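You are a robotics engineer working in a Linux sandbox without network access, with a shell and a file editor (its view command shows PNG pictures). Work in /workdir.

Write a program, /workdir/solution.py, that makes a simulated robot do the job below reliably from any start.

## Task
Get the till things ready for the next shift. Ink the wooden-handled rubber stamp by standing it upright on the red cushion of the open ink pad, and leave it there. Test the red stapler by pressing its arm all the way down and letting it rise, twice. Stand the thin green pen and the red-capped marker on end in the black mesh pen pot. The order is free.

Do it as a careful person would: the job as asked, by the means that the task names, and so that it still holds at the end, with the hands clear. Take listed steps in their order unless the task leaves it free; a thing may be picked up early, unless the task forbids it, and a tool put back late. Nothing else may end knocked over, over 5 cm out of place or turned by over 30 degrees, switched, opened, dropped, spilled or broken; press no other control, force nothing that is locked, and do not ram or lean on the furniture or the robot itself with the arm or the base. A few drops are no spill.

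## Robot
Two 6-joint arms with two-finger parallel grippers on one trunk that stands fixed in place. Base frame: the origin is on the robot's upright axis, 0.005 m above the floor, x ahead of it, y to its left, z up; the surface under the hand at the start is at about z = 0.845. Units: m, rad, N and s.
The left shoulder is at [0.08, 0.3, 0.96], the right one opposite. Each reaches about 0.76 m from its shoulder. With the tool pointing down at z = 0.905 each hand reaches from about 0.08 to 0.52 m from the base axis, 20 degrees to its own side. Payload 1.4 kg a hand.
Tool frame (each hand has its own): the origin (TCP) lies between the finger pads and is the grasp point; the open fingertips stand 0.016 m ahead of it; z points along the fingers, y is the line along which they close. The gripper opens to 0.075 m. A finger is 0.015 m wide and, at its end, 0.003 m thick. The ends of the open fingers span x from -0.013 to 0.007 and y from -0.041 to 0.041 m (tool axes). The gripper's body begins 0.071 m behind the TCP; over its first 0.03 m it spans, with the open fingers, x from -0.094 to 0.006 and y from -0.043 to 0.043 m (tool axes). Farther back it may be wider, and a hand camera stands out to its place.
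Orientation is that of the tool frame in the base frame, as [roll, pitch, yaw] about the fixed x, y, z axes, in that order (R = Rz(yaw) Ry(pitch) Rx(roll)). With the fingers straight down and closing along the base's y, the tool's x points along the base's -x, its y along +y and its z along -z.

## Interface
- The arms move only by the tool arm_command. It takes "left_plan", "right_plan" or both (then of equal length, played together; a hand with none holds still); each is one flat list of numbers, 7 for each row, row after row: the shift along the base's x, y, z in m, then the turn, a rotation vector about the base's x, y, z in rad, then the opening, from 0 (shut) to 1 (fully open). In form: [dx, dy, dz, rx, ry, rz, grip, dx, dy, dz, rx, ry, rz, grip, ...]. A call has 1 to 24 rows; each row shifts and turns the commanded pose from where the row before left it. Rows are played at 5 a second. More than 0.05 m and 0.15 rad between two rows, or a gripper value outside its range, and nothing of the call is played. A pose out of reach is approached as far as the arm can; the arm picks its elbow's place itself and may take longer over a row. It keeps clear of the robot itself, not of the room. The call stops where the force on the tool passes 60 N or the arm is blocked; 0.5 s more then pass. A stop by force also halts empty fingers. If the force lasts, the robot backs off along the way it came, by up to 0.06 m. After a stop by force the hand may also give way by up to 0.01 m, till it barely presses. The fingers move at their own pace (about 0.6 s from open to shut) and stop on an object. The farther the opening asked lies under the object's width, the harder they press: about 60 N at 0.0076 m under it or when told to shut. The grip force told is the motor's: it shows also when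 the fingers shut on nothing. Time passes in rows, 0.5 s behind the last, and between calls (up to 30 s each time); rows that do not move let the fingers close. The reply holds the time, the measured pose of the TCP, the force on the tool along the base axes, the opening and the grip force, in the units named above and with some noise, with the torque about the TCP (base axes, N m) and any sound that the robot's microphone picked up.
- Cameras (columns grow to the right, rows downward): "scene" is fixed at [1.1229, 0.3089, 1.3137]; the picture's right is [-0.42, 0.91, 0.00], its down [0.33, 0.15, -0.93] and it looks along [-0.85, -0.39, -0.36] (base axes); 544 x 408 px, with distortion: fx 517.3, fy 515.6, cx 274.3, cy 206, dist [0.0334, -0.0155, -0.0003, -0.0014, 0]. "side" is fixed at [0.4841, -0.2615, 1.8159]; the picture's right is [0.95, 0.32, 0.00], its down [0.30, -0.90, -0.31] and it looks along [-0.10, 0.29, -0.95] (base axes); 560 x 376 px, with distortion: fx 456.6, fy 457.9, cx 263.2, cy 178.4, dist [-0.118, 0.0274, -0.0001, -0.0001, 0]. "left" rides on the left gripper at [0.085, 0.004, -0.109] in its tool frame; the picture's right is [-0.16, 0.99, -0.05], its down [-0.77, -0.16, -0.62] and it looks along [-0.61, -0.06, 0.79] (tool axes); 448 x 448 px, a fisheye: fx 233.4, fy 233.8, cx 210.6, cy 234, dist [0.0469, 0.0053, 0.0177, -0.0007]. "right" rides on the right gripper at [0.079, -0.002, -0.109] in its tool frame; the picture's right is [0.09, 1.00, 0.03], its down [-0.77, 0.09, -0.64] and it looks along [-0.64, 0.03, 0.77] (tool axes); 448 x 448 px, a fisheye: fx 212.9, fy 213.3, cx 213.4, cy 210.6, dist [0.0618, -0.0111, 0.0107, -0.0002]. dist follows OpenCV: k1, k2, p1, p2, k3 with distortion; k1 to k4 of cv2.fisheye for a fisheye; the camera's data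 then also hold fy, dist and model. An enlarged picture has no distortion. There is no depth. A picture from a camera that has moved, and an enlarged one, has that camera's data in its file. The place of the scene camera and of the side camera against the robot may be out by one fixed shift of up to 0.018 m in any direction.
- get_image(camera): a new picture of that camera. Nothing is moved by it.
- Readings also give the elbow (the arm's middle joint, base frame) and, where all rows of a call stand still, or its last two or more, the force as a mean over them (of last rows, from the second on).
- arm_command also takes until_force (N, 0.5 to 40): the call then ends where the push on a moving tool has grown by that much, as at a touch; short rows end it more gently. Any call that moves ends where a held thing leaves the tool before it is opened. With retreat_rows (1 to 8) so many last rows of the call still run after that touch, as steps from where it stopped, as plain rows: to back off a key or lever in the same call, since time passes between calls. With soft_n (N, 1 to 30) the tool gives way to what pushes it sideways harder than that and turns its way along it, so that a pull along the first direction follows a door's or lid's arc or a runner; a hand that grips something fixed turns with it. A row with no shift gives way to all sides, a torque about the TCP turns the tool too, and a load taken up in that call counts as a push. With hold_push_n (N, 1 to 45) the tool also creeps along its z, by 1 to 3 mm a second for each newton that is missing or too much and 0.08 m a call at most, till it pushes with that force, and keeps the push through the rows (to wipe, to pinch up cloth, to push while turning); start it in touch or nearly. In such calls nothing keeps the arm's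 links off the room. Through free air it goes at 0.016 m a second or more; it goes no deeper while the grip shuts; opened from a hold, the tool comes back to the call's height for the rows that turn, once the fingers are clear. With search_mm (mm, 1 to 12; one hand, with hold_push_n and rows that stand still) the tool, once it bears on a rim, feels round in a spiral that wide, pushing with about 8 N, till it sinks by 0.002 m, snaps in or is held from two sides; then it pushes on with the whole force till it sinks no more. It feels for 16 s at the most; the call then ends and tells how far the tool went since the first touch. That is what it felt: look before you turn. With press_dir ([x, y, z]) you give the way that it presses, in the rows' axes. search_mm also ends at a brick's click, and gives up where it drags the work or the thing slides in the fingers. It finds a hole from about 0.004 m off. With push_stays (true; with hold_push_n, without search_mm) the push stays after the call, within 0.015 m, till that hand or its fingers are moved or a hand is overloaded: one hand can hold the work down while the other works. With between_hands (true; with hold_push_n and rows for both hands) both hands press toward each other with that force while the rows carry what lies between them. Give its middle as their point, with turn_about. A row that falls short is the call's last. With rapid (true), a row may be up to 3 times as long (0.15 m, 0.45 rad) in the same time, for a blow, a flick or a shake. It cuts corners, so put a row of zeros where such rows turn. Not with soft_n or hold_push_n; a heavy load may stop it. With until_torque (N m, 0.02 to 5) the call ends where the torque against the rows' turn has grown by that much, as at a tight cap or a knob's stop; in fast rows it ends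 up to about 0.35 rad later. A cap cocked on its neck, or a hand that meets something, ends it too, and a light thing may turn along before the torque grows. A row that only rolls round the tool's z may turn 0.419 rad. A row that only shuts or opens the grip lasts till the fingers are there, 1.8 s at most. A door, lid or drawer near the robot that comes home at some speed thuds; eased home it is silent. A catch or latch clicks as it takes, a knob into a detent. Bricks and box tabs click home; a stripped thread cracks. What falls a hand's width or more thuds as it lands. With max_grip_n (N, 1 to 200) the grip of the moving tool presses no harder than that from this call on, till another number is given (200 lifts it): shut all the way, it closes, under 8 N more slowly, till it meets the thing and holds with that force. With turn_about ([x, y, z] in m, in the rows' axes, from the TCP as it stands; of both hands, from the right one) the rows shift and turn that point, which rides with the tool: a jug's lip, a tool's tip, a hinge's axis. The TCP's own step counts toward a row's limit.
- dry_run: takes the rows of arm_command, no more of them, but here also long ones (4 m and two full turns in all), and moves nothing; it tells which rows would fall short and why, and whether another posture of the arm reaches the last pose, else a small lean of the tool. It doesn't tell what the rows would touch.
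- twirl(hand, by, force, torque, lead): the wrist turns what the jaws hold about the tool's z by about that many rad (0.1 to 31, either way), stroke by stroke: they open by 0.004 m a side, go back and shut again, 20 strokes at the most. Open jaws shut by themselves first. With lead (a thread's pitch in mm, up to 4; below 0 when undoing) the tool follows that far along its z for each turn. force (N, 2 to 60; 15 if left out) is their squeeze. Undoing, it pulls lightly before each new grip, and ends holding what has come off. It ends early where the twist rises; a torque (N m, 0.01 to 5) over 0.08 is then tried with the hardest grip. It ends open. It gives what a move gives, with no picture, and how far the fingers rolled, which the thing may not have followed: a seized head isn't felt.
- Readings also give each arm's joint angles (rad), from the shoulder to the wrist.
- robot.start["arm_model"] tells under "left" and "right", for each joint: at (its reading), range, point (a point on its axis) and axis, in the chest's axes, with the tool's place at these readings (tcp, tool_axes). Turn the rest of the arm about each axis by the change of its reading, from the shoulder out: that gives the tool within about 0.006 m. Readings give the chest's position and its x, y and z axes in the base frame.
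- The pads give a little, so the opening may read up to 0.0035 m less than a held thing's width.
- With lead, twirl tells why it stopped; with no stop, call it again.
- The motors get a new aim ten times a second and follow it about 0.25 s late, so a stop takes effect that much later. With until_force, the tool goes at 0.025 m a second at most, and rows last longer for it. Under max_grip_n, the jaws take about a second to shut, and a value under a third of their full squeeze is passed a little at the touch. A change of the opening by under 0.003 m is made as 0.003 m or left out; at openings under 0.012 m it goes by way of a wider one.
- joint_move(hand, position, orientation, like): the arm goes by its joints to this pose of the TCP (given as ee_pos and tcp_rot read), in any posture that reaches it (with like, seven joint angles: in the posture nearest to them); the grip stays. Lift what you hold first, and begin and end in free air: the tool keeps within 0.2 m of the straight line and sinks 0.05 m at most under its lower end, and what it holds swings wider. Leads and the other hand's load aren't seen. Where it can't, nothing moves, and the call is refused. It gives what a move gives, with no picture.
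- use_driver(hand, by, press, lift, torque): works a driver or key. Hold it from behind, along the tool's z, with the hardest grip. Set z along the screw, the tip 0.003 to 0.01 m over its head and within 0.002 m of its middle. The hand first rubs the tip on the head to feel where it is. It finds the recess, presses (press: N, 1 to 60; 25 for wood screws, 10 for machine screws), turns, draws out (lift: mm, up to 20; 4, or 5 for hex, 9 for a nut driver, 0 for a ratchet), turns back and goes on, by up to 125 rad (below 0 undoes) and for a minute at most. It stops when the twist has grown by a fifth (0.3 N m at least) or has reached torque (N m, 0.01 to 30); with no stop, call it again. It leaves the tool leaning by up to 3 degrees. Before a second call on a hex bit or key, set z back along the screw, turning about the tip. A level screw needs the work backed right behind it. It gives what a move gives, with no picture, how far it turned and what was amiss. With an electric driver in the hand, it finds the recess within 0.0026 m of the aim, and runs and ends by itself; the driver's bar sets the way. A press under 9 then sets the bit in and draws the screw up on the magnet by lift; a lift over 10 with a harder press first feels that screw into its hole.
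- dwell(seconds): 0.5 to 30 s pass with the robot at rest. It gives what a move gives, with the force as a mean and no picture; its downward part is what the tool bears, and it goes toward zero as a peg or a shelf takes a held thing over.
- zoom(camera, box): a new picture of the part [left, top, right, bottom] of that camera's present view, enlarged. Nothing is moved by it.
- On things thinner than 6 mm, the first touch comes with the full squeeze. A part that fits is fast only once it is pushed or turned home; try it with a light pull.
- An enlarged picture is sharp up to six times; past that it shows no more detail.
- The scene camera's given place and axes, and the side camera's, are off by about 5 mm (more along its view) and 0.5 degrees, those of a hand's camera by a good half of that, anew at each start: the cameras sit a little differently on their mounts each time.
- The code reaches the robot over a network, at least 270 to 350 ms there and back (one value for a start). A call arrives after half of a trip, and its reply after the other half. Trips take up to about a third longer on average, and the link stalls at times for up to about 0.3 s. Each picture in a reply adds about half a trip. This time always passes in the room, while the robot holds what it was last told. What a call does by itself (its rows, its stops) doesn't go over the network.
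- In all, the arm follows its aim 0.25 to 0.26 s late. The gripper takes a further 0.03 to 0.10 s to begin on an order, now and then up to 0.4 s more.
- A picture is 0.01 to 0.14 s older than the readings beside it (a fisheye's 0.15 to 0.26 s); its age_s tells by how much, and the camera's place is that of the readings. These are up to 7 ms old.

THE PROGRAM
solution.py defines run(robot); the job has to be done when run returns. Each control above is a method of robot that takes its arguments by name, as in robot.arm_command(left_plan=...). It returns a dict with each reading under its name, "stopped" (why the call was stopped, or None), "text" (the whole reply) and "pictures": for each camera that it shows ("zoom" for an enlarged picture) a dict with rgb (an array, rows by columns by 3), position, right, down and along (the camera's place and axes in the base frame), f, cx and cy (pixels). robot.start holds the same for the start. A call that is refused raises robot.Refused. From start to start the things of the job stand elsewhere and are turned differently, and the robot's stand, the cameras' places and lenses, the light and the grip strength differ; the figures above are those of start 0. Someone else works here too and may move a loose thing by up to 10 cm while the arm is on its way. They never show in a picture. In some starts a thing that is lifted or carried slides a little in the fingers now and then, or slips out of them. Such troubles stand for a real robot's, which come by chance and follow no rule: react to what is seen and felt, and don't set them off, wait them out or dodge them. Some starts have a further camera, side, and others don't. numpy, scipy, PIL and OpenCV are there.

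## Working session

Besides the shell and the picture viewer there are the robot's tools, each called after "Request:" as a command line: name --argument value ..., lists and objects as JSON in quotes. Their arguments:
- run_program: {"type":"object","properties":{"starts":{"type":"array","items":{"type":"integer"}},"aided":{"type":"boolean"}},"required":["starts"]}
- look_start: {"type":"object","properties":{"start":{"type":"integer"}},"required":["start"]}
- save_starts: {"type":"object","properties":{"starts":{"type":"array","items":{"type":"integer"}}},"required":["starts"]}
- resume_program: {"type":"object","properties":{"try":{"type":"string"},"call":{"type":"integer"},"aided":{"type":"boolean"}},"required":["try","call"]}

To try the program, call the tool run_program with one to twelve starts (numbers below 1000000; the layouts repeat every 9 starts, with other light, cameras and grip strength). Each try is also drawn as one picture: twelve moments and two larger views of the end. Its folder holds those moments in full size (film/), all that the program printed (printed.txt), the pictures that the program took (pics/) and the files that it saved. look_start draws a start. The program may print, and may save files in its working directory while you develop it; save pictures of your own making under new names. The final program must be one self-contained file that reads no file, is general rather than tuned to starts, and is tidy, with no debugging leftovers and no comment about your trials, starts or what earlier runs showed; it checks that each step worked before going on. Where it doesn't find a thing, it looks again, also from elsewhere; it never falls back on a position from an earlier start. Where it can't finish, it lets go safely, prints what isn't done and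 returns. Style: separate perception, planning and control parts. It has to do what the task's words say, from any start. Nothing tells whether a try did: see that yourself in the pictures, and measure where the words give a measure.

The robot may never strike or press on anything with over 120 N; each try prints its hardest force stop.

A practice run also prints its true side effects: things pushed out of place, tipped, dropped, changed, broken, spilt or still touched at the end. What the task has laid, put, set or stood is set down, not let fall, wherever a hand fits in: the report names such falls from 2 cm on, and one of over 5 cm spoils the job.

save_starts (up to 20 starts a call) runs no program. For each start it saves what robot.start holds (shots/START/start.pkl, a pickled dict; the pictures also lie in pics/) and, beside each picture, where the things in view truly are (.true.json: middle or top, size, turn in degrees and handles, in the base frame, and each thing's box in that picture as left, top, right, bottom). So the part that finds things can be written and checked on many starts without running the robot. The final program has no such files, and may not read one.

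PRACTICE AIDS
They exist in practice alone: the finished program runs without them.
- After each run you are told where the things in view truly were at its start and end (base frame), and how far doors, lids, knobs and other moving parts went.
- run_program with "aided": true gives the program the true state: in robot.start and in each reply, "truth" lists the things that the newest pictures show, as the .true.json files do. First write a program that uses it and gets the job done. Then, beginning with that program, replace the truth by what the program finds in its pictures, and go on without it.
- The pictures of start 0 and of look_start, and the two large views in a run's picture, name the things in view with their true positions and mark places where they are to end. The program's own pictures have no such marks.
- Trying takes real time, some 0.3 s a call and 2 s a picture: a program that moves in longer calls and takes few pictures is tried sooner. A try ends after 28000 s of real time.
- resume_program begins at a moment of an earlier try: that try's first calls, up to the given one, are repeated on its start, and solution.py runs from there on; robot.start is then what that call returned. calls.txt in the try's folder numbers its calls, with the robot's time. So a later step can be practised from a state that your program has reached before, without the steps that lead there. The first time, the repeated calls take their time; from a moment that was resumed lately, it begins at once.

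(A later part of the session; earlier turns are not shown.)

```bash
cd /workdir && wc -l src/*.py && cat src/g_plan.py
```

```text
   48 src/a_head.py
  141 src/b_shapes.py
  222 src/c_view.py
   78 src/d_search.py
  204 src/e_belief.py
  207 src/f_eyes.py
  551 src/g_plan.py
  148 src/h_arm.py
  266 src/i_job.py
   72 src/kin.py
 1937 total

# ======================================================================================================
# Planning: the arm and the room
# ======================================================================================================

FULL_GAP, FINGERTIP = 0.075, 0.016
FINGER = np.array([(1, 2, 12, 4), (-6, 2, 4, 5), (0, 3, -6, 6), (-16, 3, -8, 6), (-1, 6, -24, 8), (-30, 5, -28, 8),
                   (-5, 11, -52, 13), (-55, 8, -50, 12), (-80, 8, -56, 12)]) / 1000
TIP, TIP_RADIUS = FINGER[0, :3] * [1, 0, 1], FINGER[0, 3]
PALM = np.array([(x, y, -84, 18) for x in (-10, -44, -78) for y in (-48, -16, 16, 48)]) / 1000
WRIST = np.array([(-44, 0, -120, 34), (-44, 0, -166, 42), (-44, 0, -205, 42)]) / 1000
JOINT_STIFFNESS = np.array([80, 80, 80, 10, 10, 10])    # N m per rad


def fingers(gap):
    """Both fingers as balls (x, y, z, radius) in the tool frame."""
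    finger = FINGER + [0, gap / 2, 0, 0]
    return finger, finger * [1, -1, 1, 1]


def carried(balls, pos, rot):
    """Balls that are fixed to the tool, in the base frame."""
    return np.column_stack([pos + balls[:, :3] @ rot.T, balls[:, 3]])


def tool_rot(heading, pitch):
    """The tool pointing down, then swung outward by `pitch` and turned to `heading`."""
    return turn(heading * UP) @ turn([0, -pitch, 0]) @ np.diag([-1.0, 1.0, -1.0])


class Body:
    """Model of one arm: a base yaw, three parallel pitches, a wrist yaw and a roll, and its hand."""

    def __init__(self, start, side):
        model = start["arm_model"][side]
        chest, axes = np.array(start["chest position"]), np.array(start["chest axes"])
        self.real = [i for i, axis in enumerate(model["axis"]) if np.linalg.norm(axis) > 0.5]
        self.at, self.range = np.array(model["at"])[self.real], np.array(model["range"])[self.real]
        self.point = p = np.array(model["point"])[self.real] @ axes + chest
        self.axis = a = unit(np.array(model["axis"])[self.real] @ axes)
        self.tcp = np.array(model["tcp"]) @ axes + chest
        self.tool = Rot.from_matrix((np.array(model["tool_axes"]) @ axes).T).as_matrix()
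        wrist = p[5] + a[5] * ((p[4] - p[5]) @ a[5])
        self.wrist_in_tool = self.tool.T @ (wrist - self.tcp)
        self.base = p[0] * FLAT
        self.shoulder = np.linalg.norm((p[1] - p[0])[:2]), p[1][2]
        self.lengths = [np.linalg.norm(b - c) for b, c in ((p[2], p[1]), (p[3], p[2]), (wrist, p[3]))]
        sway_axis = np.cross(wrist - p[3], np.cross(UP, wrist - self.base))
        self.sign = np.sign([a[0][2], 1, 1, 1, a[4] @ sway_axis, a[5] @ self.tool[:, 2]])
        self.offset = self.at - self.sign * self.angles(self.tcp, self.tool)[0]
        lens = start["pictures"][side]
        self.camera = self.tool.T @ (lens["position"] - 0.011 * np.array(lens["along"]) - self.tcp)

    def angles(self, pos, rot):
        """Geometric joint angles for tool poses, and how far the arm is from its full stretch."""
        wrist = pos + rot @ self.wrist_in_tool - self.base
        yaw = np.arctan2(wrist[..., 1], wrist[..., 0])
        c, s = np.cos(yaw)[..., None], np.sin(yaw)[..., None]
        out, left = c * rot[..., 0, :] + s * rot[..., 1, :], c * rot[..., 1, :] - s * rot[..., 0, :]
        pitch = np.arctan2(out[..., 2], -rot[..., 2, 2])
        sway, roll = np.arcsin(np.clip(left[..., 2], -1, 1)), np.arctan2(left[..., 0], left[..., 1])
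        upper, fore, neck = self.lengths
        r = np.hypot(wrist[..., 0], wrist[..., 1]) - neck * np.sin(pitch) - self.shoulder[0]
        z = wrist[..., 2] + neck * np.cos(pitch) - self.shoulder[1]
        span = np.hypot(r, z)
        bend = np.arccos(np.clip((span ** 2 - upper ** 2 - fore ** 2) / (2 * upper * fore), -1, 1))
        lean = np.arctan2(r, z) - np.arctan2(fore * np.sin(bend), upper + fore * np.cos(bend))
        return np.stack([yaw, lean, bend, -pitch - lean - bend, sway, roll], -1), upper + fore - span

    def inverse(self, pos, rot):
        """Joint readings for tool poses, and their margin (about rad) to the nearest limit."""
        angles, slack = self.angles(pos, rot)
        joints = self.offset + self.sign * angles
        return joints, np.minimum(self.margin(joints), 12 * slack)

    def margin(self, joints):
        return np.minimum(joints - self.range[:, 0], self.range[:, 1] - joints).min(-1)

    def chain(self, joints):
        """The rigid motion (turn, shift) of each link from the model's posture."""
        rot, shift, motions = np.eye(3), np.zeros(3), []
        for point, axis, angle in zip(self.point, self.axis, np.moveaxis(joints - self.at, -1, 0)):
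            step = turn(np.multiply.outer(angle, axis))
            shift = shift + (rot @ (point - step @ point)[..., None])[..., 0]
            rot = rot @ step
            motions.append((rot, shift))
        return motions

    def forward(self, joints):
        rot, shift = self.chain(joints)[-1]
        return rot @ self.tcp + shift, rot @ self.tool

    def aim(self, pos, rot, force):
        """The joint aims at which the soft joints, held at a tool pose, push with just that force."""
        joints = self.inverse(pos, rot)[0]
        torques = [(link @ axis) @ np.cross(pos - link @ point - shift, force)
                   for (link, shift), point, axis in zip(self.chain(joints), self.point, self.axis)]
        return joints + torques / JOINT_STIFFNESS

    def wrist_axes(self, pos, rot):
        pitch = unit(np.cross(UP, pos + rot @ self.wrist_in_tool - self.base))
        return np.stack([pitch, unit(np.cross(pitch, rot[..., 2])), rot[..., 2]], -1)

    def pieces(self, gap):
        """The hand as groups of balls in the tool frame: fingers, palm, wrist, camera."""
        stalk = np.linspace([-0.01, 0, -0.12, 0.008], [*self.camera, 0.008], 6)
        return [*fingers(gap), PALM, WRIST, np.vstack([stalk, [*self.camera, 0.017]])]

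    def links(self, joints):
        """Upper arm, forearm and wrist as pairs of balls in the base frame."""
        places = [rot @ point + shift for (rot, shift), point in zip(self.chain(joints), self.point)]
        return [np.array([[*places[k], 0.05], [*places[k + 1], 0.05]]) for k in (1, 2, 3)]


def thing_balls(thing):
    """A thing that is carried, as balls in the base frame."""
    if thing.name == "stamp":
        balls = [(x, y, 0.009, 0.01) for x in (-0.022, 0, 0.022) for y in (-0.007, 0.007)]
        balls += [(0, 0, 0.023, 0.009), (0, 0, 0.038, 0.009), (*KNOB, KNOB_WIDTH / 2)]
    else:
        half, radius = thing.shape.points[:, 0].max(), thing.shape.rest
        balls = [(x, 0, 0, radius) for x in np.linspace(radius - half, half - radius, 12)]
    balls = np.array(balls)
    return np.column_stack([thing.place(balls[:, :3]), balls[:, 3] * thing.size])


def outside(corners, points):
    """How far points lie outside the convex hull of `corners`, seen from above."""
    hull = cv2.convexHull(np.float32(corners)[:, :2].copy())[:, 0]
    normals = unit((np.roll(hull, -1, axis=0) - hull)[:, ::-1] * [1, -1])
    return (points[..., :2] @ normals.T - (hull * normals).sum(1)).max(-1)


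class Room:
    """What an arm has to keep clear of."""

    def __init__(self, counter, things, seen_area, other_hand):
        self.counter, self.things, self.seen_area, self.other_hand = counter, things, seen_area, other_hand

    def to_things(self, points):
        """Distance from points to the nearest thing; the pot counts as a tube."""
        nearest = np.full(points.shape[:-1], 1.0)
        for thing in self.things:
            local = (points - thing.pos) @ thing.rot / thing.size
            for middle, half, corner in thing.shape.bulk:
                beyond = np.abs(local - middle) - half + [corner, corner, 0]
                level = (np.linalg.norm(np.maximum(beyond[..., :2], 0), axis=-1)
                         + np.minimum(beyond[..., :2].max(-1), 0) - corner)
                level = np.abs(level + 0.0015) - 0.0015 if thing.name == "pot" else level
                distance = (np.hypot(np.maximum(level, 0), np.maximum(beyond[..., 2], 0))
                            + np.minimum(np.maximum(level, beyond[..., 2]), 0))
                nearest = np.minimum(nearest, distance * thing.size)
        for *middle, radius in self.other_hand:
            nearest = np.minimum(nearest, np.linalg.norm(points - middle, axis=-1) - radius)
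        return nearest

    def around(self, thing):
        """The room between a thing and the others."""
        balls = thing_balls(thing)
        return (self.to_things(balls[:, :3]) - balls[:, 3]).min()

    def clearances(self, pos, rot, balls):
        """For balls fixed to the tool: room to the things, room to the counter, and depth in unknown ground."""
        points = pos[:, None] + balls[:, :3] @ np.swapaxes(rot, -1, -2)
        height = points[..., 2] - balls[:, 3] - self.counter
        unknown = np.minimum(outside(self.seen_area, points) + balls[:, 3] - 0.04, 0.11 - height)
        return self.to_things(points) - balls[:, 3], height, np.maximum(unknown, 0)


def shortfall(have, wanted):
    return np.maximum(1 - have / wanted, 0) ** 2


# ======================================================================================================
# Planning: grasps, placements and paths
# ======================================================================================================

HOVER = 0.04                    # height of the tool over a grasp, before and after it
DETOUR = 1.5                    # cost of setting a thing down on the way to take it anew
PEN_WIDTHS = {"pen": 0.009, "marker": 0.0175}
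KNOB, KNOB_WIDTH = 0.06 * UP, 0.03
# Where the stamp's block can be held: a point in it, the axis along which the fingers close, and its width there.
BLOCK_HOLDS = [((0, 0, 0.01), 0, 0.062), ((-0.02, 0, 0.01), 1, 0.032), ((0.02, 0, 0.01), 1, 0.032),
               *(((x, y, 0.009), 2, 0.017) for x in (-0.023, 0.023) for y in (-0.006, 0.006))]
STAPLER_PRESS = np.array([-0.053, 0, 0.056])
STAPLER_TRAVEL = 0.018
HARDEST_PUSH = 52.0
# Where an idle hand waits and where it looks from: degrees inward of straight ahead, and reach.
PARKED, NEAR_LOOKOUT, FAR_LOOKOUT = (-4, 0.32), (20, 0.34), (38, 0.41)


@dataclass
class Grasp:
    """A tool pose in a thing's frame."""
    pos: np.ndarray
    rot: np.ndarray
    width: float            # of the thing between the fingers
    cost: float = 0.0
    skew: float = 0.0       # the fingers come down turned by this much, and turn the thing as they shut
    slack: float = 0.025    # how much wider than the thing they open

    @property
    def open_gap(self):
        return min((self.width + self.slack + 0.014 * abs(np.sin(self.skew))) / np.cos(self.skew), FULL_GAP)

    @property
    def release_gap(self):
        return min(self.width + max(0.017, self.width), FULL_GAP)

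    def on(self, where):
        """The tool's pose for one pose of the held thing, or for many."""
        return where.pos + where.rot @ self.pos, where.rot @ self.rot

    def swung(self, thing, share=1.0):
        """A resting thing as the shutting fingers turn it."""
        return thing.turned(turn(share * self.skew * UP), thing.pos + thing.rot @ (self.pos + self.rot @ TIP))

    def onto(self, thing):
        """The tool's pose for taking a resting thing."""
        return self.on(self.swung(thing))


@dataclass
class Places:
    """Poses to set a thing down in."""
    pos: np.ndarray
    rot: np.ndarray
    lift: np.ndarray        # the way up from there
    beyond: np.ndarray      # how much lower the hand may feel for the ground
    cost: np.ndarray

    def __getitem__(self, index):
        return Places(*(column[index] for column in vars(self).values()))

    @staticmethod
    def of(rows):
        return Places(*map(np.array, zip(*rows)))

    @staticmethod
    def join(groups):
        return Places(*map(np.concatenate, zip(*(vars(group).values() for group in groups))))

    def dearer(self, extra):
        return replace(self, cost=self.cost + extra)


@dataclass
class Plan:
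    cost: float
    side: str
    grasp: Grasp
    stopovers: Places = None    # where the thing may be laid down for a better grasp; None: straight to its goal


def pen_grasps(pen, to_stand):
    """Grasps across a lying pen, with the fingertips on the counter: near an end to stand it up, else any."""
    slants, tilts, offsets = [(0, bank) for bank in (0, -8, 8)], range(-35, 31, 5), (-0.044, 0.044)
    if not to_stand:
        slants += [(0, -16), (0, 16)] + [(skew, 0) for skew in (-15, 15, -30, 30, -45, 45)]
        tilts, offsets = range(-45, 46, 5), (-0.052, -0.035, 0, 0.035, 0.052)
    grasps, depth = [], pen.rot.T @ UP * (TIP_RADIUS - pen.shape.rest * pen.size)
    for way, (skew, bank), tilt, offset in itertools.product((1, -1), slants, tilts, offsets):
        ahead = way * unit(pen.rot[:, 0] * FLAT)
        upright = np.stack([ahead, np.cross(ahead, UP), -UP], 1)
        rot = pen.rot.T @ turn(bank * DEG * ahead) @ upright @ turn([0, tilt * DEG, 0])
        cost = (bank / 10) ** 2 + abs(skew) / 20 + 0.25 * (tilt / 30) ** 2 + 0.7 * (abs(offset) > 0.05)
        pos = depth + [offset * pen.size, 0, 0] - rot @ TIP
        grasps.append(Grasp(pos, rot, PEN_WIDTHS[pen.name] * pen.size, cost, skew * DEG))
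    return grasps


def knob_holds(pitches):
    """Tool orientations that close across the stamp's handle, each with its cost."""
    return [(tool_rot(heading * DEG, pitch * DEG) @ turn(roll * DEG * UP), 0.04 * abs(roll))
            for heading, pitch, roll in itertools.product(range(0, 360, 10), pitches, (0, -20, 20))]


def tipped_stamp_grasps(stamp):
    """Grasps on the knob or the block of a stamp that has fallen over."""
    holds = [(KNOB, KNOB_WIDTH, *hold) for hold in knob_holds(range(-135, 136, 10))]
    for (point, axis, width), way, angle in itertools.product(BLOCK_HOLDS, (1, -1), range(0, 360, 8)):
        holds.append((point, width, np.roll(np.diag([way, way, 1]), axis - 1, 0) @ turn([0, angle * DEG, 0]), 0.6))
    body, grasps = thing_balls(stamp)[:, None], []
    for point, width, rot, cost in holds:
        grasp = Grasp(stamp.size * np.array(point) - rot @ [-0.001, 0, 0.007], rot, stamp.size * width, cost)
        shut, wide = (carried(np.vstack(fingers(gap)), *grasp.on(stamp)) for gap in (width + 0.012, grasp.open_gap))
        to_body = np.linalg.norm(shut[:, :3] - body[..., :3], axis=-1) - shut[:, 3] - body[..., 3]
        if to_body.min() > 0 and (wide[:, 2] - wide[:, 3]).min() > (body[..., 2] - body[..., 3]).min() + 0.002:
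            grasps.append(grasp)
    return grasps


def grasps_for(thing, to_stand=True):
    if thing.name in PENS:
        return pen_grasps(thing, to_stand)
    if is_lying(thing):
        return tipped_stamp_grasps(thing)
    return [Grasp(KNOB * thing.size - rot @ [-0.004, 0, 0], rot, KNOB_WIDTH * thing.size, cost, slack=FULL_GAP)
< truncated lines 311-327 >
...None] + np.linspace(0.005, 0.13, 14)[:, None] * axis).min(1) - radius
        foot, cost = feet[free.argmax()], 0.02 * lean + 2.5 * shortfall(free.max(), 0.022)
        rows += [(foot + (half + short) * axis, turn(spin * DEG * axis) @ frame_along(-down * axis),
                  axis * (POT_RIM * pot.size + 0.02 - short) / axis[2], 0.006 - short, cost + 120 * short)
                 for spin in range(0, 360, 12) for short in (0, 0.008)]
    return Places.of(rows)


class Planner:
    def __init__(self, belief, arms):
        self.belief, self.arms = belief, arms
        self.footprints = np.zeros((0, 3))      # where things were seen to rest: that much is surely counter
        self.failed = {name: [] for name in SHAPES}
        self.random = np.random.default_rng(0)

    def note_footprints(self):
        points = np.vstack([self.footprints] + [thing.place(thing.shape.points) for thing in self.belief.things()])
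        if len(points):
            self.footprints = points[cv2.convexHull(np.float32(points[:, :2]), returnPoints=False)[:, 0]]

    def room(self, side, *but):
        other = self.arms[SIDES[side == "left"]]
        pos, rot = self.belief.hand(other.side)
        hand = [(-0.02, 0, -0.04, 0.07), (-0.044, 0, -0.11, 0.1), (-0.044, 0, -0.2, 0.1), (*other.body.camera, 0.04)]
        balls = [(*(pos + rot @ point), radius) for *point, radius in hand]
        seen = np.vstack([self.footprints, *(0.7 * arm.body.base for arm in self.arms.values()), [0.3, 0, 0]])
        return Room(self.belief.counter, self.belief.things(*but), seen, balls)

    def joints(self, side, pos, rot):
        return self.arms[side].body.inverse(*self.belief.as_read(side, pos, rot))

    def pose_costs(self, side, pos, rot, lift, gap, room):
        """Cost of working at each of many tool poses and of coming straight down to it; inf if impossible."""
        costs = np.full(len(pos), np.inf)
        able = np.flatnonzero(self.arms[side].body.inverse(pos, rot)[1] > -0.25)
        if not len(able):
            return costs
        lift = np.broadcast_to(lift, pos.shape)
        margin = np.min([self.joints(side, pos[able] + k * lift[able], rot[able])[1] for k in (0, 1)], 0)
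        able, margin = able[margin > 0.03], margin[margin > 0.03]
        balls = np.vstack(self.arms[side].body.pieces(gap))
        tips = balls[:, 2] > -0.015
        to_things, height, unknown = room.clearances(pos[able], rot[able], balls)
        free = np.minimum(to_things + 0.006 * tips, np.where(tips, 1, height + 0.004)).min(1)
        costs[able] = np.where(free > 0.009, 2 * shortfall(margin, 0.2) + 4 * shortfall(free, 0.03)
                               + 12 * unknown.max(1), np.inf)
        return costs

    def grasp_costs(self, side, thing, grasps, room):
        pos, rot = map(np.array, zip(*(grasp.onto(thing) for grasp in grasps)))
        costs = np.array([grasp.cost + self.grudge(side, thing.name, grasp) for grasp in grasps])
        gaps = np.array([grasp.open_gap for grasp in grasps])
        for gap in set(gaps):
            costs[gaps == gap] += self.pose_costs(side, pos[gaps == gap], rot[gaps == gap], HOVER * UP, gap, room)
        needed = min(room.around(thing) - 0.0005, 0.005)
        for k in np.flatnonzero(costs < np.inf):
            if grasps[k].skew and min(room.around(grasps[k].swung(thing, share / 4)) for share in range(1, 5)) < needed:
                costs[k] = np.inf
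        return costs

    def grudge(self, side, name, grasp):
        """Extra cost of a grasp that is like some which have failed."""
        return sum(0.4 + np.exp(-np.sum((grasp.rot - plan.grasp.rot) ** 2) / 0.1)
                   for plan in self.failed[name] if plan.side == side)

    def place_costs(self, side, grasp, places, room):
        return self.pose_costs(side, *grasp.on(places), places.lift, grasp.release_gap, room) + places.cost

    def goals(self, thing, room):
        """A function that gives the poses in which the thing may end when held by a certain grasp."""
        if thing.name == "stamp":
            places = cushion_places(self.belief.thing("pad"))
            return lambda grasp: places
        ends = {down: pot_places(thing, self.belief.thing("pot"), down, room) for down in (1, -1)}
        return lambda grasp: ends[-1 if (grasp.pos + 0.01 * grasp.rot[:, 2])[0] > 0 else 1]

    def free_spots(self, thing, room, rest):
        """Free places on the counter for a thing that is tilted as in orientation `rest`."""
        low, high = self.footprints.min(0), self.footprints.max(0)
        height = room.counter + max(-(thing.shape.points @ rest[2]).min(), 0) * thing.size
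        grid = np.array([(x, y, height) for x in np.arange(low[0], high[0], 0.02)
                         for y in np.arange(low[1], high[1], 0.02)])
        grid = grid[outside(self.footprints, grid) < 0]
        rots = turn(np.arange(0, 360, 15)[:, None] * DEG * UP) @ rest
        pos, rots = np.repeat(grid, len(rots), 0), np.tile(rots, (len(grid), 1, 1))
        balls = thing_balls(replace(thing, pos=np.zeros(3), rot=np.eye(3)))
        points = pos[:, None] + balls[:, :3] @ np.swapaxes(rots, 1, 2)
        free = (room.to_things(points) - balls[:, 3]).min(1)
        cost = 2 * np.linalg.norm(pos - thing.pos, axis=1) + shortfall(free, 0.04)
        good = (free > 0.018) & (outside(self.footprints, points).max(1) < 0.025)
        return Places(pos, rots, np.tile(0.025 * UP, (len(pos), 1)), np.full(len(pos), 0.01), cost)[good]

    def refuges(self, side, name):
        """Places on the counter for a held thing that cannot go to its goal; the flatter it lies, the better."""
        thing, room = self.belief.thing(name), self.room(side, name)
        if name == "stamp":
            rests = [(turn([angle * DEG, 0, 0]), abs(angle) / 30) for angle in (0, -90, 90)]
        else:
            rests = [(turn([0, angle * DEG, 0]), abs(angle) / 6) for angle in range(-60, 61, 20)]
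        return Places.join(self.free_spots(thing, room, rest).dearer(cost) for rest, cost in rests)

    def stopovers(self, thing, rest):
        """For each way round, the best places to set a thing down in orientation `rest` and take it on to its goal."""
        spots = self.free_spots(thing, self.room("right", thing.name), rest)
        onward, grasps = np.full(len(spots.cost), np.inf), grasps_for(replace(thing, rot=rest))
        for side in SIDES:
            room = self.room(side, thing.name)
            goals = self.goals(thing, room)
            rated = [(grasp.cost + self.place_costs(side, grasp, goals(grasp), room).min(), grasp)
                     for grasp in grasps if grasp.cost < 0.35]
            for cost, grasp in sorted((pair for pair in rated if pair[0] < np.inf), key=lambda pair: pair[0])[:40]:
                again = self.pose_costs(side, *grasp.on(spots), HOVER * UP, grasp.gap, room)
                onward = np.minimum(onward, cost + again)
        spots = spots.dearer(onward)[np.argsort(onward + spots.cost)]
        ways = np.unique(spots.rot, axis=0, return_inverse=True)[1].ravel()
        return spots[[k for way in set(ways) for k in np.flatnonzero(ways == way)[:30]]]

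    def fetch(self, name):
        """The best way to pick a thing up: for its goal at once, or for a stopover from which that is easier."""
        thing, plans = self.belief.thing(name), []
        rooms, grasps = {side: self.room(side, name) for side in SIDES}, grasps_for(thing)
        for side, room in rooms.items():
            goals = self.goals(thing, room)
            plans += [Plan(cost + self.place_costs(side, grasp, goals(grasp), room).min(), side, grasp)
                      for grasp, cost in zip(grasps, self.grasp_costs(side, thing, grasps, room)) if cost < np.inf]
        if all(plan.cost > DETOUR for plan in plans):
            rolls = (0, -90, 90) if name == "stamp" and is_lying(thing) else (0,)
            spots = Places.join(self.stopovers(thing, turn([roll * DEG, 0, 0])) for roll in rolls)
            grasps = grasps_for(thing, to_stand=False)
            for side, room in rooms.items():
                costs = self.grasp_costs(side, thing, grasps, room)
                for k in np.argsort(costs)[:min(np.isfinite(costs).sum(), 80)]:
                    onward = self.place_costs(side, grasps[k], spots, room).min(initial=np.inf)
                    plans.append(Plan(DETOUR + costs[k] + onward, side, grasps[k], spots))
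        return min((plan for plan in plans if plan.cost < np.inf), key=lambda plan: plan.cost, default=None)

    def placement(self, plan, name, grasp):
        """The best pose to set a thing down in, as it now sits in the hand."""
        side, room = plan.side, self.room(plan.side, name)
        places = plan.stopovers or self.goals(self.belief.thing(name), room)(grasp)
        swing = Rot.from_matrix(grasp.on(places)[1] @ self.belief.hand(side)[1].T).magnitude()
        costs = self.place_costs(side, grasp, places, room) + 0.3 * np.minimum(swing, 0.5)
        return places[costs.argmin()] if costs.min() < np.inf else None

    def press(self):
        """The best way to put the shut fingertips on the front of the stapler's arm."""
        stapler, plans = self.belief.thing("stapler"), []
        for side in SIDES:
            body, grasps = self.arms[side].body, []
            out = stapler.place(STAPLER_PRESS) - body.base
            for pitch, roll in itertools.product(range(0, 41, 4), range(-90, 91, 15)):
                rot = tool_rot(np.arctan2(out[1], out[0]), pitch * DEG) @ turn(roll * DEG * UP)
                rot = stapler.rot.T @ rot
                cost = ((pitch - 10) / 20) ** 2 + 0.3 * (roll / 90) ** 2
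                grasps.append(Grasp(STAPLER_PRESS * stapler.size - rot @ [0.002, 0, FINGERTIP], rot, 0, cost, slack=0))
            pos, rot = map(np.array, zip(*(grasp.on(stapler) for grasp in grasps)))
            costs = self.pose_costs(side, pos - 0.02 * UP, rot, (HOVER + 0.02) * UP, 0.0, self.room(side, "stapler"))
            for k in np.flatnonzero(costs < np.inf):
                deepest = self.belief.as_read(side, pos[k] - 0.03 * UP, rot[k])
                margin = body.margin(body.aim(*deepest, -HARDEST_PUSH * UP))
                cost = costs[k] + grasps[k].cost + 2 * shortfall(margin, 0.1) + self.grudge(side, "stapler", grasps[k])
                plans.append(Plan(cost, side, grasps[k]))
        return min(plans, key=lambda plan: plan.cost, default=None)

    def station(self, side, inward, reach):
        """A tool pose high over the counter, from which the hand's camera overlooks it."""
        base = self.arms[side].body.base
        heading = -np.sign(base[1]) * inward * DEG
        pos = base + [reach * np.cos(heading), reach * np.sin(heading), self.belief.counter + 0.23]
        return pos, tool_rot(heading, 38 * DEG)

    def near(self, side, pos, rot):
        """A tool pose at that place, swung outward or inward only as far as the arm needs."""
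        swings = np.array(sorted(range(-60, 61, 2), key=abs)) * DEG
        rots = turn(np.outer(swings, self.arms[side].body.wrist_axes(pos, rot)[:, 0])) @ rot
        return pos, rots[np.minimum(self.joints(side, pos, rots)[1], 0.03).argmax()]

    def gate(self, side, pos, rot):
        """Where a pen is brought upright, short of a tool pose over the pot: if it falls here, it stays in reach."""
        return self.near(side, pos - 0.1 * unit((pos - self.arms[side].body.base) * FLAT), rot)

    def present_grasp(self, side, name):
        thing, (pos, rot) = self.belief.thing(name), self.belief.hand(side)
        return Grasp((pos - thing.pos) @ thing.rot, thing.rot.T @ rot, self.arms[side].gap + 0.001)

    def path(self, side, pos, rot):
        """Postures that lead clear of everything from the present one to a tool pose, or None."""
        body, rate = self.arms[side].body, self.path_rating(side)
        first, (last, margin) = body.inverse(*self.belief.readings[side])[0], self.joints(side, pos, rot)
        if margin < -0.06:
            return None

        def option(vias):
            corners = np.vstack([first, np.clip([*vias, last], body.range[:, 0] + 0.02, body.range[:, 1] - 0.02)])
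            return (*rate(corners), corners)

        def over(pose, heights):
            return [self.joints(side, *self.near(side, pose[0] + height * UP, pose[1]))[0] for height in heights]

        ups, downs = over(self.belief.hand(side), (0.02, 0.06, 0.11, 0.17)), over((pos, rot), (0, 0.03, 0.08, 0.14))
        cost, lack, corners = min(map(option, [(), *itertools.product(ups, downs)]), key=lambda rated: rated[0])
        for width in np.geomspace(0.3, 0.04, 150 * (len(corners) > 2 or lack > 0)):
            vias = corners[1:-1] if len(corners) > 2 else np.linspace(first, last, 4)[1:-1]
            tried = option(vias + width * self.random.normal(size=vias.shape) * (self.random.random(vias.shape) < 0.4))
            if tried[0] < cost:
                cost, lack, corners = tried
        TRACE("path", side, cost, lack, len(corners))
        return corners if lack < 0.004 else None

    def path_rating(self, side):
        """A function that gives the cost of a path through some postures, and by how much it lacks room."""
        arm, name = self.arms[side], self.belief.load(side)
        room, balls = self.room(side, name), np.vstack(arm.body.pieces(arm.gap))
        berth, fall_cost = (0.018, 40) if name == "stamp" else (0.035, 8)
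        if name:
            load, (hand_pos, hand_rot) = thing_balls(self.belief.thing(name)), self.belief.hand(side)
            load[:, :3] = (load[:, :3] - hand_pos) @ hand_rot
            balls = np.vstack([balls, load])

        def rate(corners):
            legs = np.linalg.norm(np.diff(corners, axis=0) * [1, 1, 0.8, 0.6, 0.5, 0.3], axis=1)
            postures = np.vstack([np.linspace(*corners[k:k + 2], 2 + int(leg / 0.03)) for k, leg in enumerate(legs)])
            pos, rot = self.belief.as_true(side, *arm.body.forward(postures))
            to_things, height, unknown = room.clearances(pos, rot, balls)
            free = np.minimum(to_things, height + 0.012).min(1)
            tight = 8 * shortfall(free, berth) + 30 * unknown.max(1)
            if name:    # The load may swing down in the fingers, and should neither fall far nor off the counter.
                levers = load[:, :3] @ np.swapaxes(rot, 1, 2)
                lengths = np.linalg.norm(levers, axis=-1, keepdims=True)
                swung = np.concatenate([lengths * unit(levers - k * lengths * UP) for k in (0.7, 2.5)], 1)
                tight += 8 * shortfall(room.to_things(pos[:, None] + swung).min(1), berth + 0.005)
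                tight += fall_cost * height[:, -len(load):].mean(1)
                tight += 300 * np.maximum(outside(self.footprints, pos + levers.mean(1)), 0)
            lack = max(min(0.012, free[0], free[-1]) - 0.002 - free.min(), 0)
            return legs.sum() * (1 + tight.mean()) + 1000 * lack, lack

        return rate
```

```bash
cd /workdir && cat src/i_job.py
```

```text
# ======================================================================================================
# The job
# ======================================================================================================

CHORES = {"stapler": "pressing the stapler twice", "stamp": "standing the stamp on the ink pad",
          "pen": "standing the pen in the pot", "marker": "standing the marker in the pot"}
GOALS = {"stamp": "pad", "pen": "pot", "marker": "pot"}
MOST_TRIES = 10


class Job:
    def __init__(self, robot):
        start = robot.start
        bodies = {side: Body(start, side) for side in SIDES}
        counter = np.mean([start[side + "_ee_pos"][2] for side in SIDES]) - 0.038
        self.belief = Belief(list(start["pictures"]), counter, {side: bodies[side].wrist_axes for side in SIDES})
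        self.arms = {side: Arm(robot, side, bodies[side], self.belief) for side in SIDES}
        self.eyes, self.planner = Eyes(robot, self.belief, self.arms), Planner(self.belief, self.arms)
        self.troubles = (Setback, robot.Refused)
        self.tries = dict.fromkeys(CHORES, 0)
        self.presses = 0

    # ---- getting about and looking

    def travel(self, side, pos, rot):
        arm = self.arms[side]
        if arm.is_at(pos, rot, 0.012):
            return
        postures = self.planner.path(side, pos, rot)
        if postures is None:
            raise Setback(f"no clear way for the {side} hand")
        arm.follow(postures, 0.7 if self.belief.load(side) else 1.0)
        if not arm.is_at(pos, rot, 0.04):
            raise Setback(f"the {side} hand did not arrive")

    def rise(self, side, height, back=0.0):
        pos, rot = self.belief.hand(side)
        self.arms[side].move(*self.planner.near(side, pos + height * UP - back * rot[:, 2], rot), tolerance=0.01)

    def stand_back(self, side, station=PARKED):
        self.travel(side, *self.planner.station(side, *station))
        if self.arms[side].opening < FULL_GAP:
            self.arms[side].grip(FULL_GAP)

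    def survey(self):
        """Looks over the whole counter, from further lookouts while something is not found."""
        missing = list(JOB_THINGS)
        for stations in ((NEAR_LOOKOUT, NEAR_LOOKOUT), (PARKED, FAR_LOOKOUT), (FAR_LOOKOUT, PARKED)):
            for side, station in sorted(zip(SIDES, stations), key=lambda pair: self.arms[pair[0]].pos[2]):
                self.stand_back(side, station)
            views = self.eyes.overview()
            missing = [name for name in missing if not self.eyes.locate(name, views)]
            for side in SIDES:
                self.stand_back(side)
            if not missing:
                break
        for name in missing:
            self.belief.forget(name)
        self.planner.note_footprints()

    def follow_up(self, view, name):
        """Brings the place of a resting thing up to date, from a hand's view or else by a search.  Tells if it did."""
        return (self.eyes.confirm(name, [view, *self.eyes.close_ups(name)])
                or self.eyes.find(name, self.eyes.overview(name)))

    def look(self, side, *but):
        """A view from a hand.  What does not show in it where it was is looked for."""
        view, missed = self.eyes.glance(side, *but)
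        for name in missed:
            self.follow_up(view, name)
        return view

    def recheck(self, side, name):
        """Looks at a thing again from where the hand is.  Tells whether it is still about where it was."""
        before = self.belief.thing(name)
        if not self.follow_up(self.look(side, name), name):
            raise Setback(f"the {name} is out of sight")
        TRACE("recheck", name, before.distance(self.belief.thing(name)))
        return before.distance(self.belief.thing(name)) < 0.012

    def approach(self, plan, name, heights):
        """Comes down over a thing in stages, with a look at each."""
        arm = self.arms[plan.side]
        for height in heights:
            pos, rot = plan.grasp.onto(self.belief.thing(name))
            if height < HOVER:
                arm.move(pos + height * UP, rot)
            else:
                self.travel(plan.side, *self.planner.near(plan.side, pos + height * UP, rot))
            if not self.recheck(plan.side, name):
                raise Mishap(f"the {name} is no longer where it was")
            if arm.opening != plan.grasp.open_gap:
                arm.grip(plan.grasp.open_gap)

    # ---- the stapler

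    def test_stapler(self, plan):
        self.approach(plan, "stapler", (0.09, HOVER, 0.015))
        arm = self.arms[plan.side]
        while self.presses < 2:
            stapler = self.belief.thing("stapler")
            short = arm.touch(*plan.grasp.on(stapler), -UP, -0.005)
            TRACE("stapler touched", short)
            if short > 0.012:
                raise Setback("the fingers met something over the stapler")
            if not arm.press(STAPLER_TRAVEL * stapler.size):
                raise Setback("the stapler's arm did not go all the way down")
            self.presses += 1
            if not self.recheck(plan.side, "stapler"):
                raise Setback("the stapler's arm has not come back to where it was")
        self.rise(plan.side, HOVER)

    # ---- picking up and setting down

    def pick(self, plan, name):
        side, arm, grasp = plan.side, self.arms[plan.side], plan.grasp
        self.approach(plan, name, (0.09, HOVER, 0.024))
        short = arm.touch(*grasp.onto(self.belief.thing(name)), -UP, 0.01 if name in PENS else -0.0015)
        TRACE("down at grasp", name, short)
        if short > 0.007:
            raise Setback(f"the fingers met something over the {name}")
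        if not self.recheck(side, name):
            raise Setback(f"the {name} has shifted")
        thing = grasp.swung(self.belief.thing(name))
        pos, rot = grasp.on(thing)
        if name in PENS and abs(rot[2, 1]) > 0.07:      # Banked fingers get lower once they are narrower.
            arm.grip(grasp.width + 0.01)
            arm.touch(pos, rot, -UP, 0.01)
        arm.grip(0)
        TRACE("gripped", name, arm.gap)
        if not (arm.holds and -0.006 < arm.gap - grasp.width < 0.005):
            arm.grip(grasp.open_gap)
            raise Setback(f"the fingers missed the {name}")
        self.eyes.note_grasp(side, thing, pos)
        self.rise(side, 0.028)

    def check_load(self, side, name):
        """Feels whether a thing is still in the fingers, and looks how it sits there.  Tells whether it showed."""
        if not self.arms[side].holds:
            raise Mishap(f"the {name} has slipped from the fingers")
        seen = self.eyes.confirm(name, [self.look(side), *self.eyes.close_ups(name)])
        TRACE("load", name, seen, self.arms[side].gap, self.planner.present_grasp(side, name).pos)
        return seen

    def carry(self, plan, name):
        """Takes the held thing to just over where it is to go; gives that place and the grasp."""
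        side, arm = plan.side, self.arms[plan.side]
        for _ in range(7):
            seen = self.check_load(side, name)
            grasp = self.planner.present_grasp(side, name)
            place = self.planner.placement(plan, name, grasp)
            if place is None:
                raise Mishap(f"the {name} cannot be put in its place as it is held")
            pos, rot = grasp.on(place)
            over = pos + place.lift, rot
            if arm.is_at(*over, 0.016):
                if not seen:
                    raise Setback(f"the {name} does not show in the fingers")
                arm.move(*over)
                return place, grasp
            far_from_pot = name in PENS and not plan.stopovers and not arm.is_at(*over, 0.14, 0.7)
            self.travel(side, *(self.planner.gate(side, *over) if far_from_pot else over))
            if not (plan.stopovers or far_from_pot):
                self.recheck(side, GOALS[name])
        raise Setback(f"the {name} did not come to rest over its place")

    def set_down(self, plan, name):
        """Carries the held thing to its place, and lets go once it is felt and seen to be there."""
        side, arm = plan.side, self.arms[plan.side]
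        for _ in range(3):
            place, grasp = self.carry(plan, name)
            pos, rot = grasp.on(place)
            short = arm.touch(pos, rot, -unit(place.lift), place.beyond)
            self.check_load(side, name)
            miss = np.linalg.norm(self.belief.thing(name).pos - place.pos)
            TRACE("down at place", name, short, miss)
            if miss < (0.013 if name == "stamp" else 0.02) and (plan.stopovers or self.recheck(side, GOALS[name])):
                return self.let_go(side, name)
            arm.move(pos + place.lift, rot, tolerance=0.005)
        raise Setback(f"the {name} does not go down in its place")

    def let_go(self, side, name):
        arm, thing, grasp = self.arms[side], self.belief.thing(name), self.planner.present_grasp(side, name)
        arm.grip(arm.gap + 0.007)
        self.eyes.note_release(thing)
        arm.grip(grasp.release_gap)
        self.rise(side, 0.035, back=0.025)

    def put_back(self, side, name):
        """Sets a held thing down on a free part of the counter, going by touch."""
        grasp = self.planner.present_grasp(side, name)
        place = self.planner.placement(Plan(0, side, grasp, self.planner.refuges(side, name)), name, grasp)
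        if place:
            pos, rot = grasp.on(place)
            self.travel(side, pos + place.lift, rot)
        self.arms[side].touch(*self.belief.hand(side), -UP, 0.15)
        self.let_go(side, name)

    def free_hands(self):
        """Sets down what a hand still holds, and lifts both hands off whatever they are at."""
        for side, arm in self.arms.items():
            name = self.belief.load(side)
            if name and arm.holds:
                self.put_back(side, name)
            elif name:
                self.belief.forget(name)
                arm.grip(0.015)
            if self.belief.hand(side)[0][2] < self.belief.counter + 0.1:
                self.rise(side, 0.05)

    # ---- the whole

    def is_done(self, name):
        if name == "stapler":
            return self.presses >= 2
        if not self.belief.knows(name, GOALS[name]):
            return False
        thing, goal = self.belief.thing(name), self.belief.thing(GOALS[name])
        return on_cushion(thing, goal) if name == "stamp" else in_pot(thing, goal)

    def take_stock(self):
        """Frees and withdraws the hands, and sees how things stand.  Tells whether that worked."""
        for _ in range(4):
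            try:
                self.free_hands()
                self.survey()
                return True
            except self.troubles as trouble:
                print(f"Setback in standing back: {trouble}")
        return False

    def attempt(self, name):
        """Takes a chore one step further, or learns that the plan for it does not work."""
        plan = None
        try:
            for needed in (name, GOALS.get(name, name)):
                if not self.belief.knows(needed):
                    raise Setback(f"the {needed} is not to be seen")
            plan = self.planner.press() if name == "stapler" else self.planner.fetch(name)
            if plan is None:
                raise Setback(f"no hand gets at the {name}")
            TRACE("plan", name, plan.cost, plan.side, plan.grasp.pos, plan.grasp.cost, plan.stopovers and "stopover")
            if name == "stapler":
                self.test_stapler(plan)
            else:
                self.pick(plan, name)
                self.set_down(plan, name)
        except self.troubles as trouble:
            print(f"Setback in {CHORES[name]}: {trouble}")
            if plan and not isinstance(trouble, Mishap):
                self.planner.failed[name].append(plan)
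        self.tries[name] += 1 if plan else 4

    def run(self):
        while self.take_stock():
            left = [name for name in CHORES if not self.is_done(name) and self.tries[name] < MOST_TRIES]
            if not left:
                break
            self.attempt(min(left, key=lambda name: self.tries[name] // 4))
        undone = [words for name, words in CHORES.items() if not self.is_done(name)]
        print("Not done: " + "; ".join(undone) + "." if undone else "All done.")


def run(robot):
    Job(robot).run()
```

```bash
cd /workdir && sed -n 285,330p src/g_plan.py; cat dev/tip.py dev/inject.py dev/inject_stamp.py dev/tipped.txt dev/feas.sh; cat build.py
```

```text
        grasp = Grasp(stamp.size * np.array(point) - rot @ [-0.001, 0, 0.007], rot, stamp.size * width, cost)
        shut, wide = (carried(np.vstack(fingers(gap)), *grasp.on(stamp)) for gap in (width + 0.012, grasp.open_gap))
        to_body = np.linalg.norm(shut[:, :3] - body[..., :3], axis=-1) - shut[:, 3] - body[..., 3]
        if to_body.min() > 0 and (wide[:, 2] - wide[:, 3]).min() > (body[..., 2] - body[..., 3]).min() + 0.002:
            grasps.append(grasp)
    return grasps


def grasps_for(thing, to_stand=True):
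    if thing.name in PENS:
        return pen_grasps(thing, to_stand)
    if is_lying(thing):
        return tipped_stamp_grasps(thing)
    return [Grasp(KNOB * thing.size - rot @ [-0.004, 0, 0], rot, KNOB_WIDTH * thing.size, cost, slack=FULL_GAP)
            for rot, cost in knob_holds(range(10, 76, 5))]


def cushion_places(pad):
    return Places.of((pad.place(CUSHION), turn(pad.yaw * UP + (half + off) * DEG * UP), 0.022 * UP, 0.01, abs(off) / 16)
                     for half in (0, 180) for off in (0, -6, 6, -12, 12))


def pot_places(pen, pot, down, room):
    """Poses of a pen in the pot with its end `down` (1 or -1 along its x) on the floor."""
    half, radius = pen.shape.points[:, 0].max() * pen.size, pen.shape.rest * pen.size
    steps = np.arange(-0.027, 0.028, 0.003)
    feet = pot.pos + [(x, y, POT_FLOOR) for x in steps for y in steps if np.hypot(x, y) < 0.029]
    rows = []
    for lean, bearing in [(0, 0)] + list(itertools.product((7, 14, 20), range(0, 360, 45))):
        axis = turn(bearing * DEG * UP) @ turn([0, lean * DEG, 0]) @ UP
        free = room.to_things(feet[:, None] + np.linspace(0.005, 0.13, 14)[:, None] * axis).min(1) - radius
        foot, cost = feet[free.argmax()], 0.02 * lean + 2.5 * shortfall(free.max(), 0.022)
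        rows += [(foot + (half + short) * axis, turn(spin * DEG * axis) @ frame_along(-down * axis),
                  axis * (POT_RIM * pot.size + 0.02 - short) / axis[2], 0.006 - short, cost + 120 * short)
                 for spin in range(0, 360, 12) for short in (0, 0.008)]
    return Places.of(rows)


class Planner:
    def __init__(self, belief, arms):
        self.belief, self.arms = belief, arms
        self.footprints = np.zeros((0, 3))      # where things were seen to rest: that much is surely counter
        self.failed = {name: [] for name in SHAPES}
        self.random = np.random.default_rng(0)

    def note_footprints(self):
import sys; sys.path.insert(0,'/workdir/dev')
from state import *
g=space(); g['TRACE']=lambda *a:None; ims=[]
for line in open('/workdir/dev/tipped.txt'):
    d,c=line.split(); job=load(g,d,int(c)); P=job.planner; th=job.belief.thing('stamp')
    print(d,th.pos,'axis',th.rot[:,2],'x',th.rot[:,0],'h',(th.pos[2]-job.belief.counter).round(3),end=' ')
    for side in('left','right'):
        room=P.room(side,'stamp'); G=g['grasps_for'](th); goals=P.goals(th,room)
        print(side,np.isfinite(P.grasp_costs(side,th,G,room)).sum(),sum(np.isfinite(P.place_costs(side,x,goals(x),room).min()) for x in G),end=' ')
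    import time; t0=time.time(); p=P.fetch('stamp'); print(round(time.time()-t0),'s spots',len(P.free_spots(th,room,th.rot).cost),p and (round(p.cost,2),p.side,bool(p.stopovers),p.grasp.width.round(3)))
    if len(sys.argv)>1:
        f=Fake(d); last={}
        for i in range(1,int(c)+1):
            for k,pic in f.reply(i)['pictures'].items(): last[k]=pic
        v=g['View']('scene',last['scene']); v.pos,v.rot=job.belief.camera(v); big=g['replace'](th); 
        pa=g['Patch'](v,th.middle,0.15,0.0008); im=np.ascontiguousarray((pa.rgb.clip(0,1)**0.7*255).astype(np.uint8))
        for q in pa.outline(th,0.005)[1]: g['cv2'].circle(im,tuple(np.rint(q).astype(int).tolist()),1,(0,255,255),-1)
        ims.append(im)
if ims: tile(ims,'/workdir/dev/v/r.png',3,1.0)
# development only: lets go of the load at random moments
_INJ = dict(skip=("stapler", "stamp"), drops={"pen": 3, "marker": 3, "stamp": 0}, span=(0.14, 0.42))
_play, _init, _grasp = Arm.play, Job.__init__, Eyes.note_grasp
_state = {}
def _init2(self, robot):
    _init(self, robot)
    for n in _INJ["skip"]: self.tries[n] = MOST_TRIES
    _state.update(rng=np.random.default_rng(int(abs(robot.start["pictures"]["scene"]["position"][0]) * 1e4)), left=dict(_INJ["drops"]), way=None)
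def _grasp2(self, side, thing):
    _grasp(self, side, thing)
    span = (0.03, 0.25) if thing.name == "stamp" else _INJ["span"]
    _state["way"] = _state["rng"].uniform(*span) if _state["left"][thing.name] else None
def _play2(self, steps, **options):
    name = self.belief.load(self.side)
    if name and _state["way"] is not None and self.opening == 0:
        run = np.cumsum(np.linalg.norm(np.array(steps)[:, :3], axis=1))
        if run[-1] > _state["way"]:
            _play(self, steps[:int(np.searchsorted(run, _state["way"])) + 1], **options)
            _state["way"] = None; _state["left"][name] -= 1
            print("TEST DROP", name, self.belief.thing(name).pos.round(3), self.belief.thing(name).rot[:, 0].round(2))
            self.opening = self.gap + 0.005; _play(self, [np.zeros(6)]); self.opening = 0; _play(self, [np.zeros(6)] * 2)
            raise Mishap("test drop")
        _state["way"] -= run[-1]
    _play(self, steps, **options)
Arm.play, Job.__init__, Eyes.note_grasp = _play2, _init2, _grasp2
# development only: lets go of the load at random moments
_INJ = dict(skip=("stapler", "pen", "marker"), drops={"pen": 0, "marker": 0, "stamp": 3}, span=(0.14, 0.42))
_play, _init, _grasp = Arm.play, Job.__init__, Eyes.note_grasp
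_state = {}
def _init2(self, robot):
    _init(self, robot)
    for n in _INJ["skip"]: self.tries[n] = MOST_TRIES
    _state.update(rng=np.random.default_rng(int(abs(robot.start["pictures"]["scene"]["position"][0]) * 1e4)), left=dict(_INJ["drops"]), way=None)
def _grasp2(self, side, thing):
    _grasp(self, side, thing)
    span = (0.04, 0.2) if thing.name == "stamp" else _INJ["span"]
    _state["way"] = _state["rng"].uniform(*span) if _state["left"][thing.name] else None
def _play2(self, steps, **options):
    name = self.belief.load(self.side)
    if name and _state["way"] is not None and self.opening == 0:
        run = np.cumsum(np.linalg.norm(np.array(steps)[:, :3], axis=1))
        if run[-1] > _state["way"]:
            _play(self, steps[:int(np.searchsorted(run, _state["way"])) + 1], **options)
            _state["way"] = None; _state["left"][name] -= 1
            print("TEST DROP", name, self.belief.thing(name).pos.round(3), self.belief.thing(name).rot[:, 0].round(2))
            self.opening = self.gap + 0.005; _play(self, [np.zeros(6)]); self.opening = 0; _play(self, [np.zeros(6)] * 2)
            raise Mishap("test drop")
        _state["way"] -= run[-1]
    _play(self, steps, **options)
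Arm.play, Job.__init__, Eyes.note_grasp = _play2, _init2, _grasp2
runs/017_start33 42
runs/017_start34 75
runs/017_start35 43
runs/017_start36 44
runs/017_start37 40
runs/017_start38 79
(timeout 540 python dev/feas.py runs/016_start29 pen 60 & timeout 540 python dev/feas.py runs/016_start27 marker 60; wait); python -c "
from PIL import Image;import numpy as np
Image.fromarray(np.hstack([np.array(Image.open(f'/workdir/dev/v/f{k}.png')) for k in (29,27)])).save('/workdir/dev/v/f.png')"
import sys,glob,re
mode=sys.argv[1]; extra=[a for a in sys.argv[2:] if a.endswith('.py')]
text='\n'.join(open(f).read() for f in sorted(glob.glob('/workdir/src/?_*.py')))
if mode=='final':
    text=re.sub(r'(?m)^\s*TRACE\(.*\n','',text)
else:
    text+=''.join('\n'+open(f).read() for f in extra)+f"\nNO_SIDE = {mode=='noside'}\n"+open('/workdir/dev/trace.py').read()
open('/workdir/solution.py','w').write(text)
compile(text,'solution.py','exec'); print(len(text.splitlines()),'lines')
```

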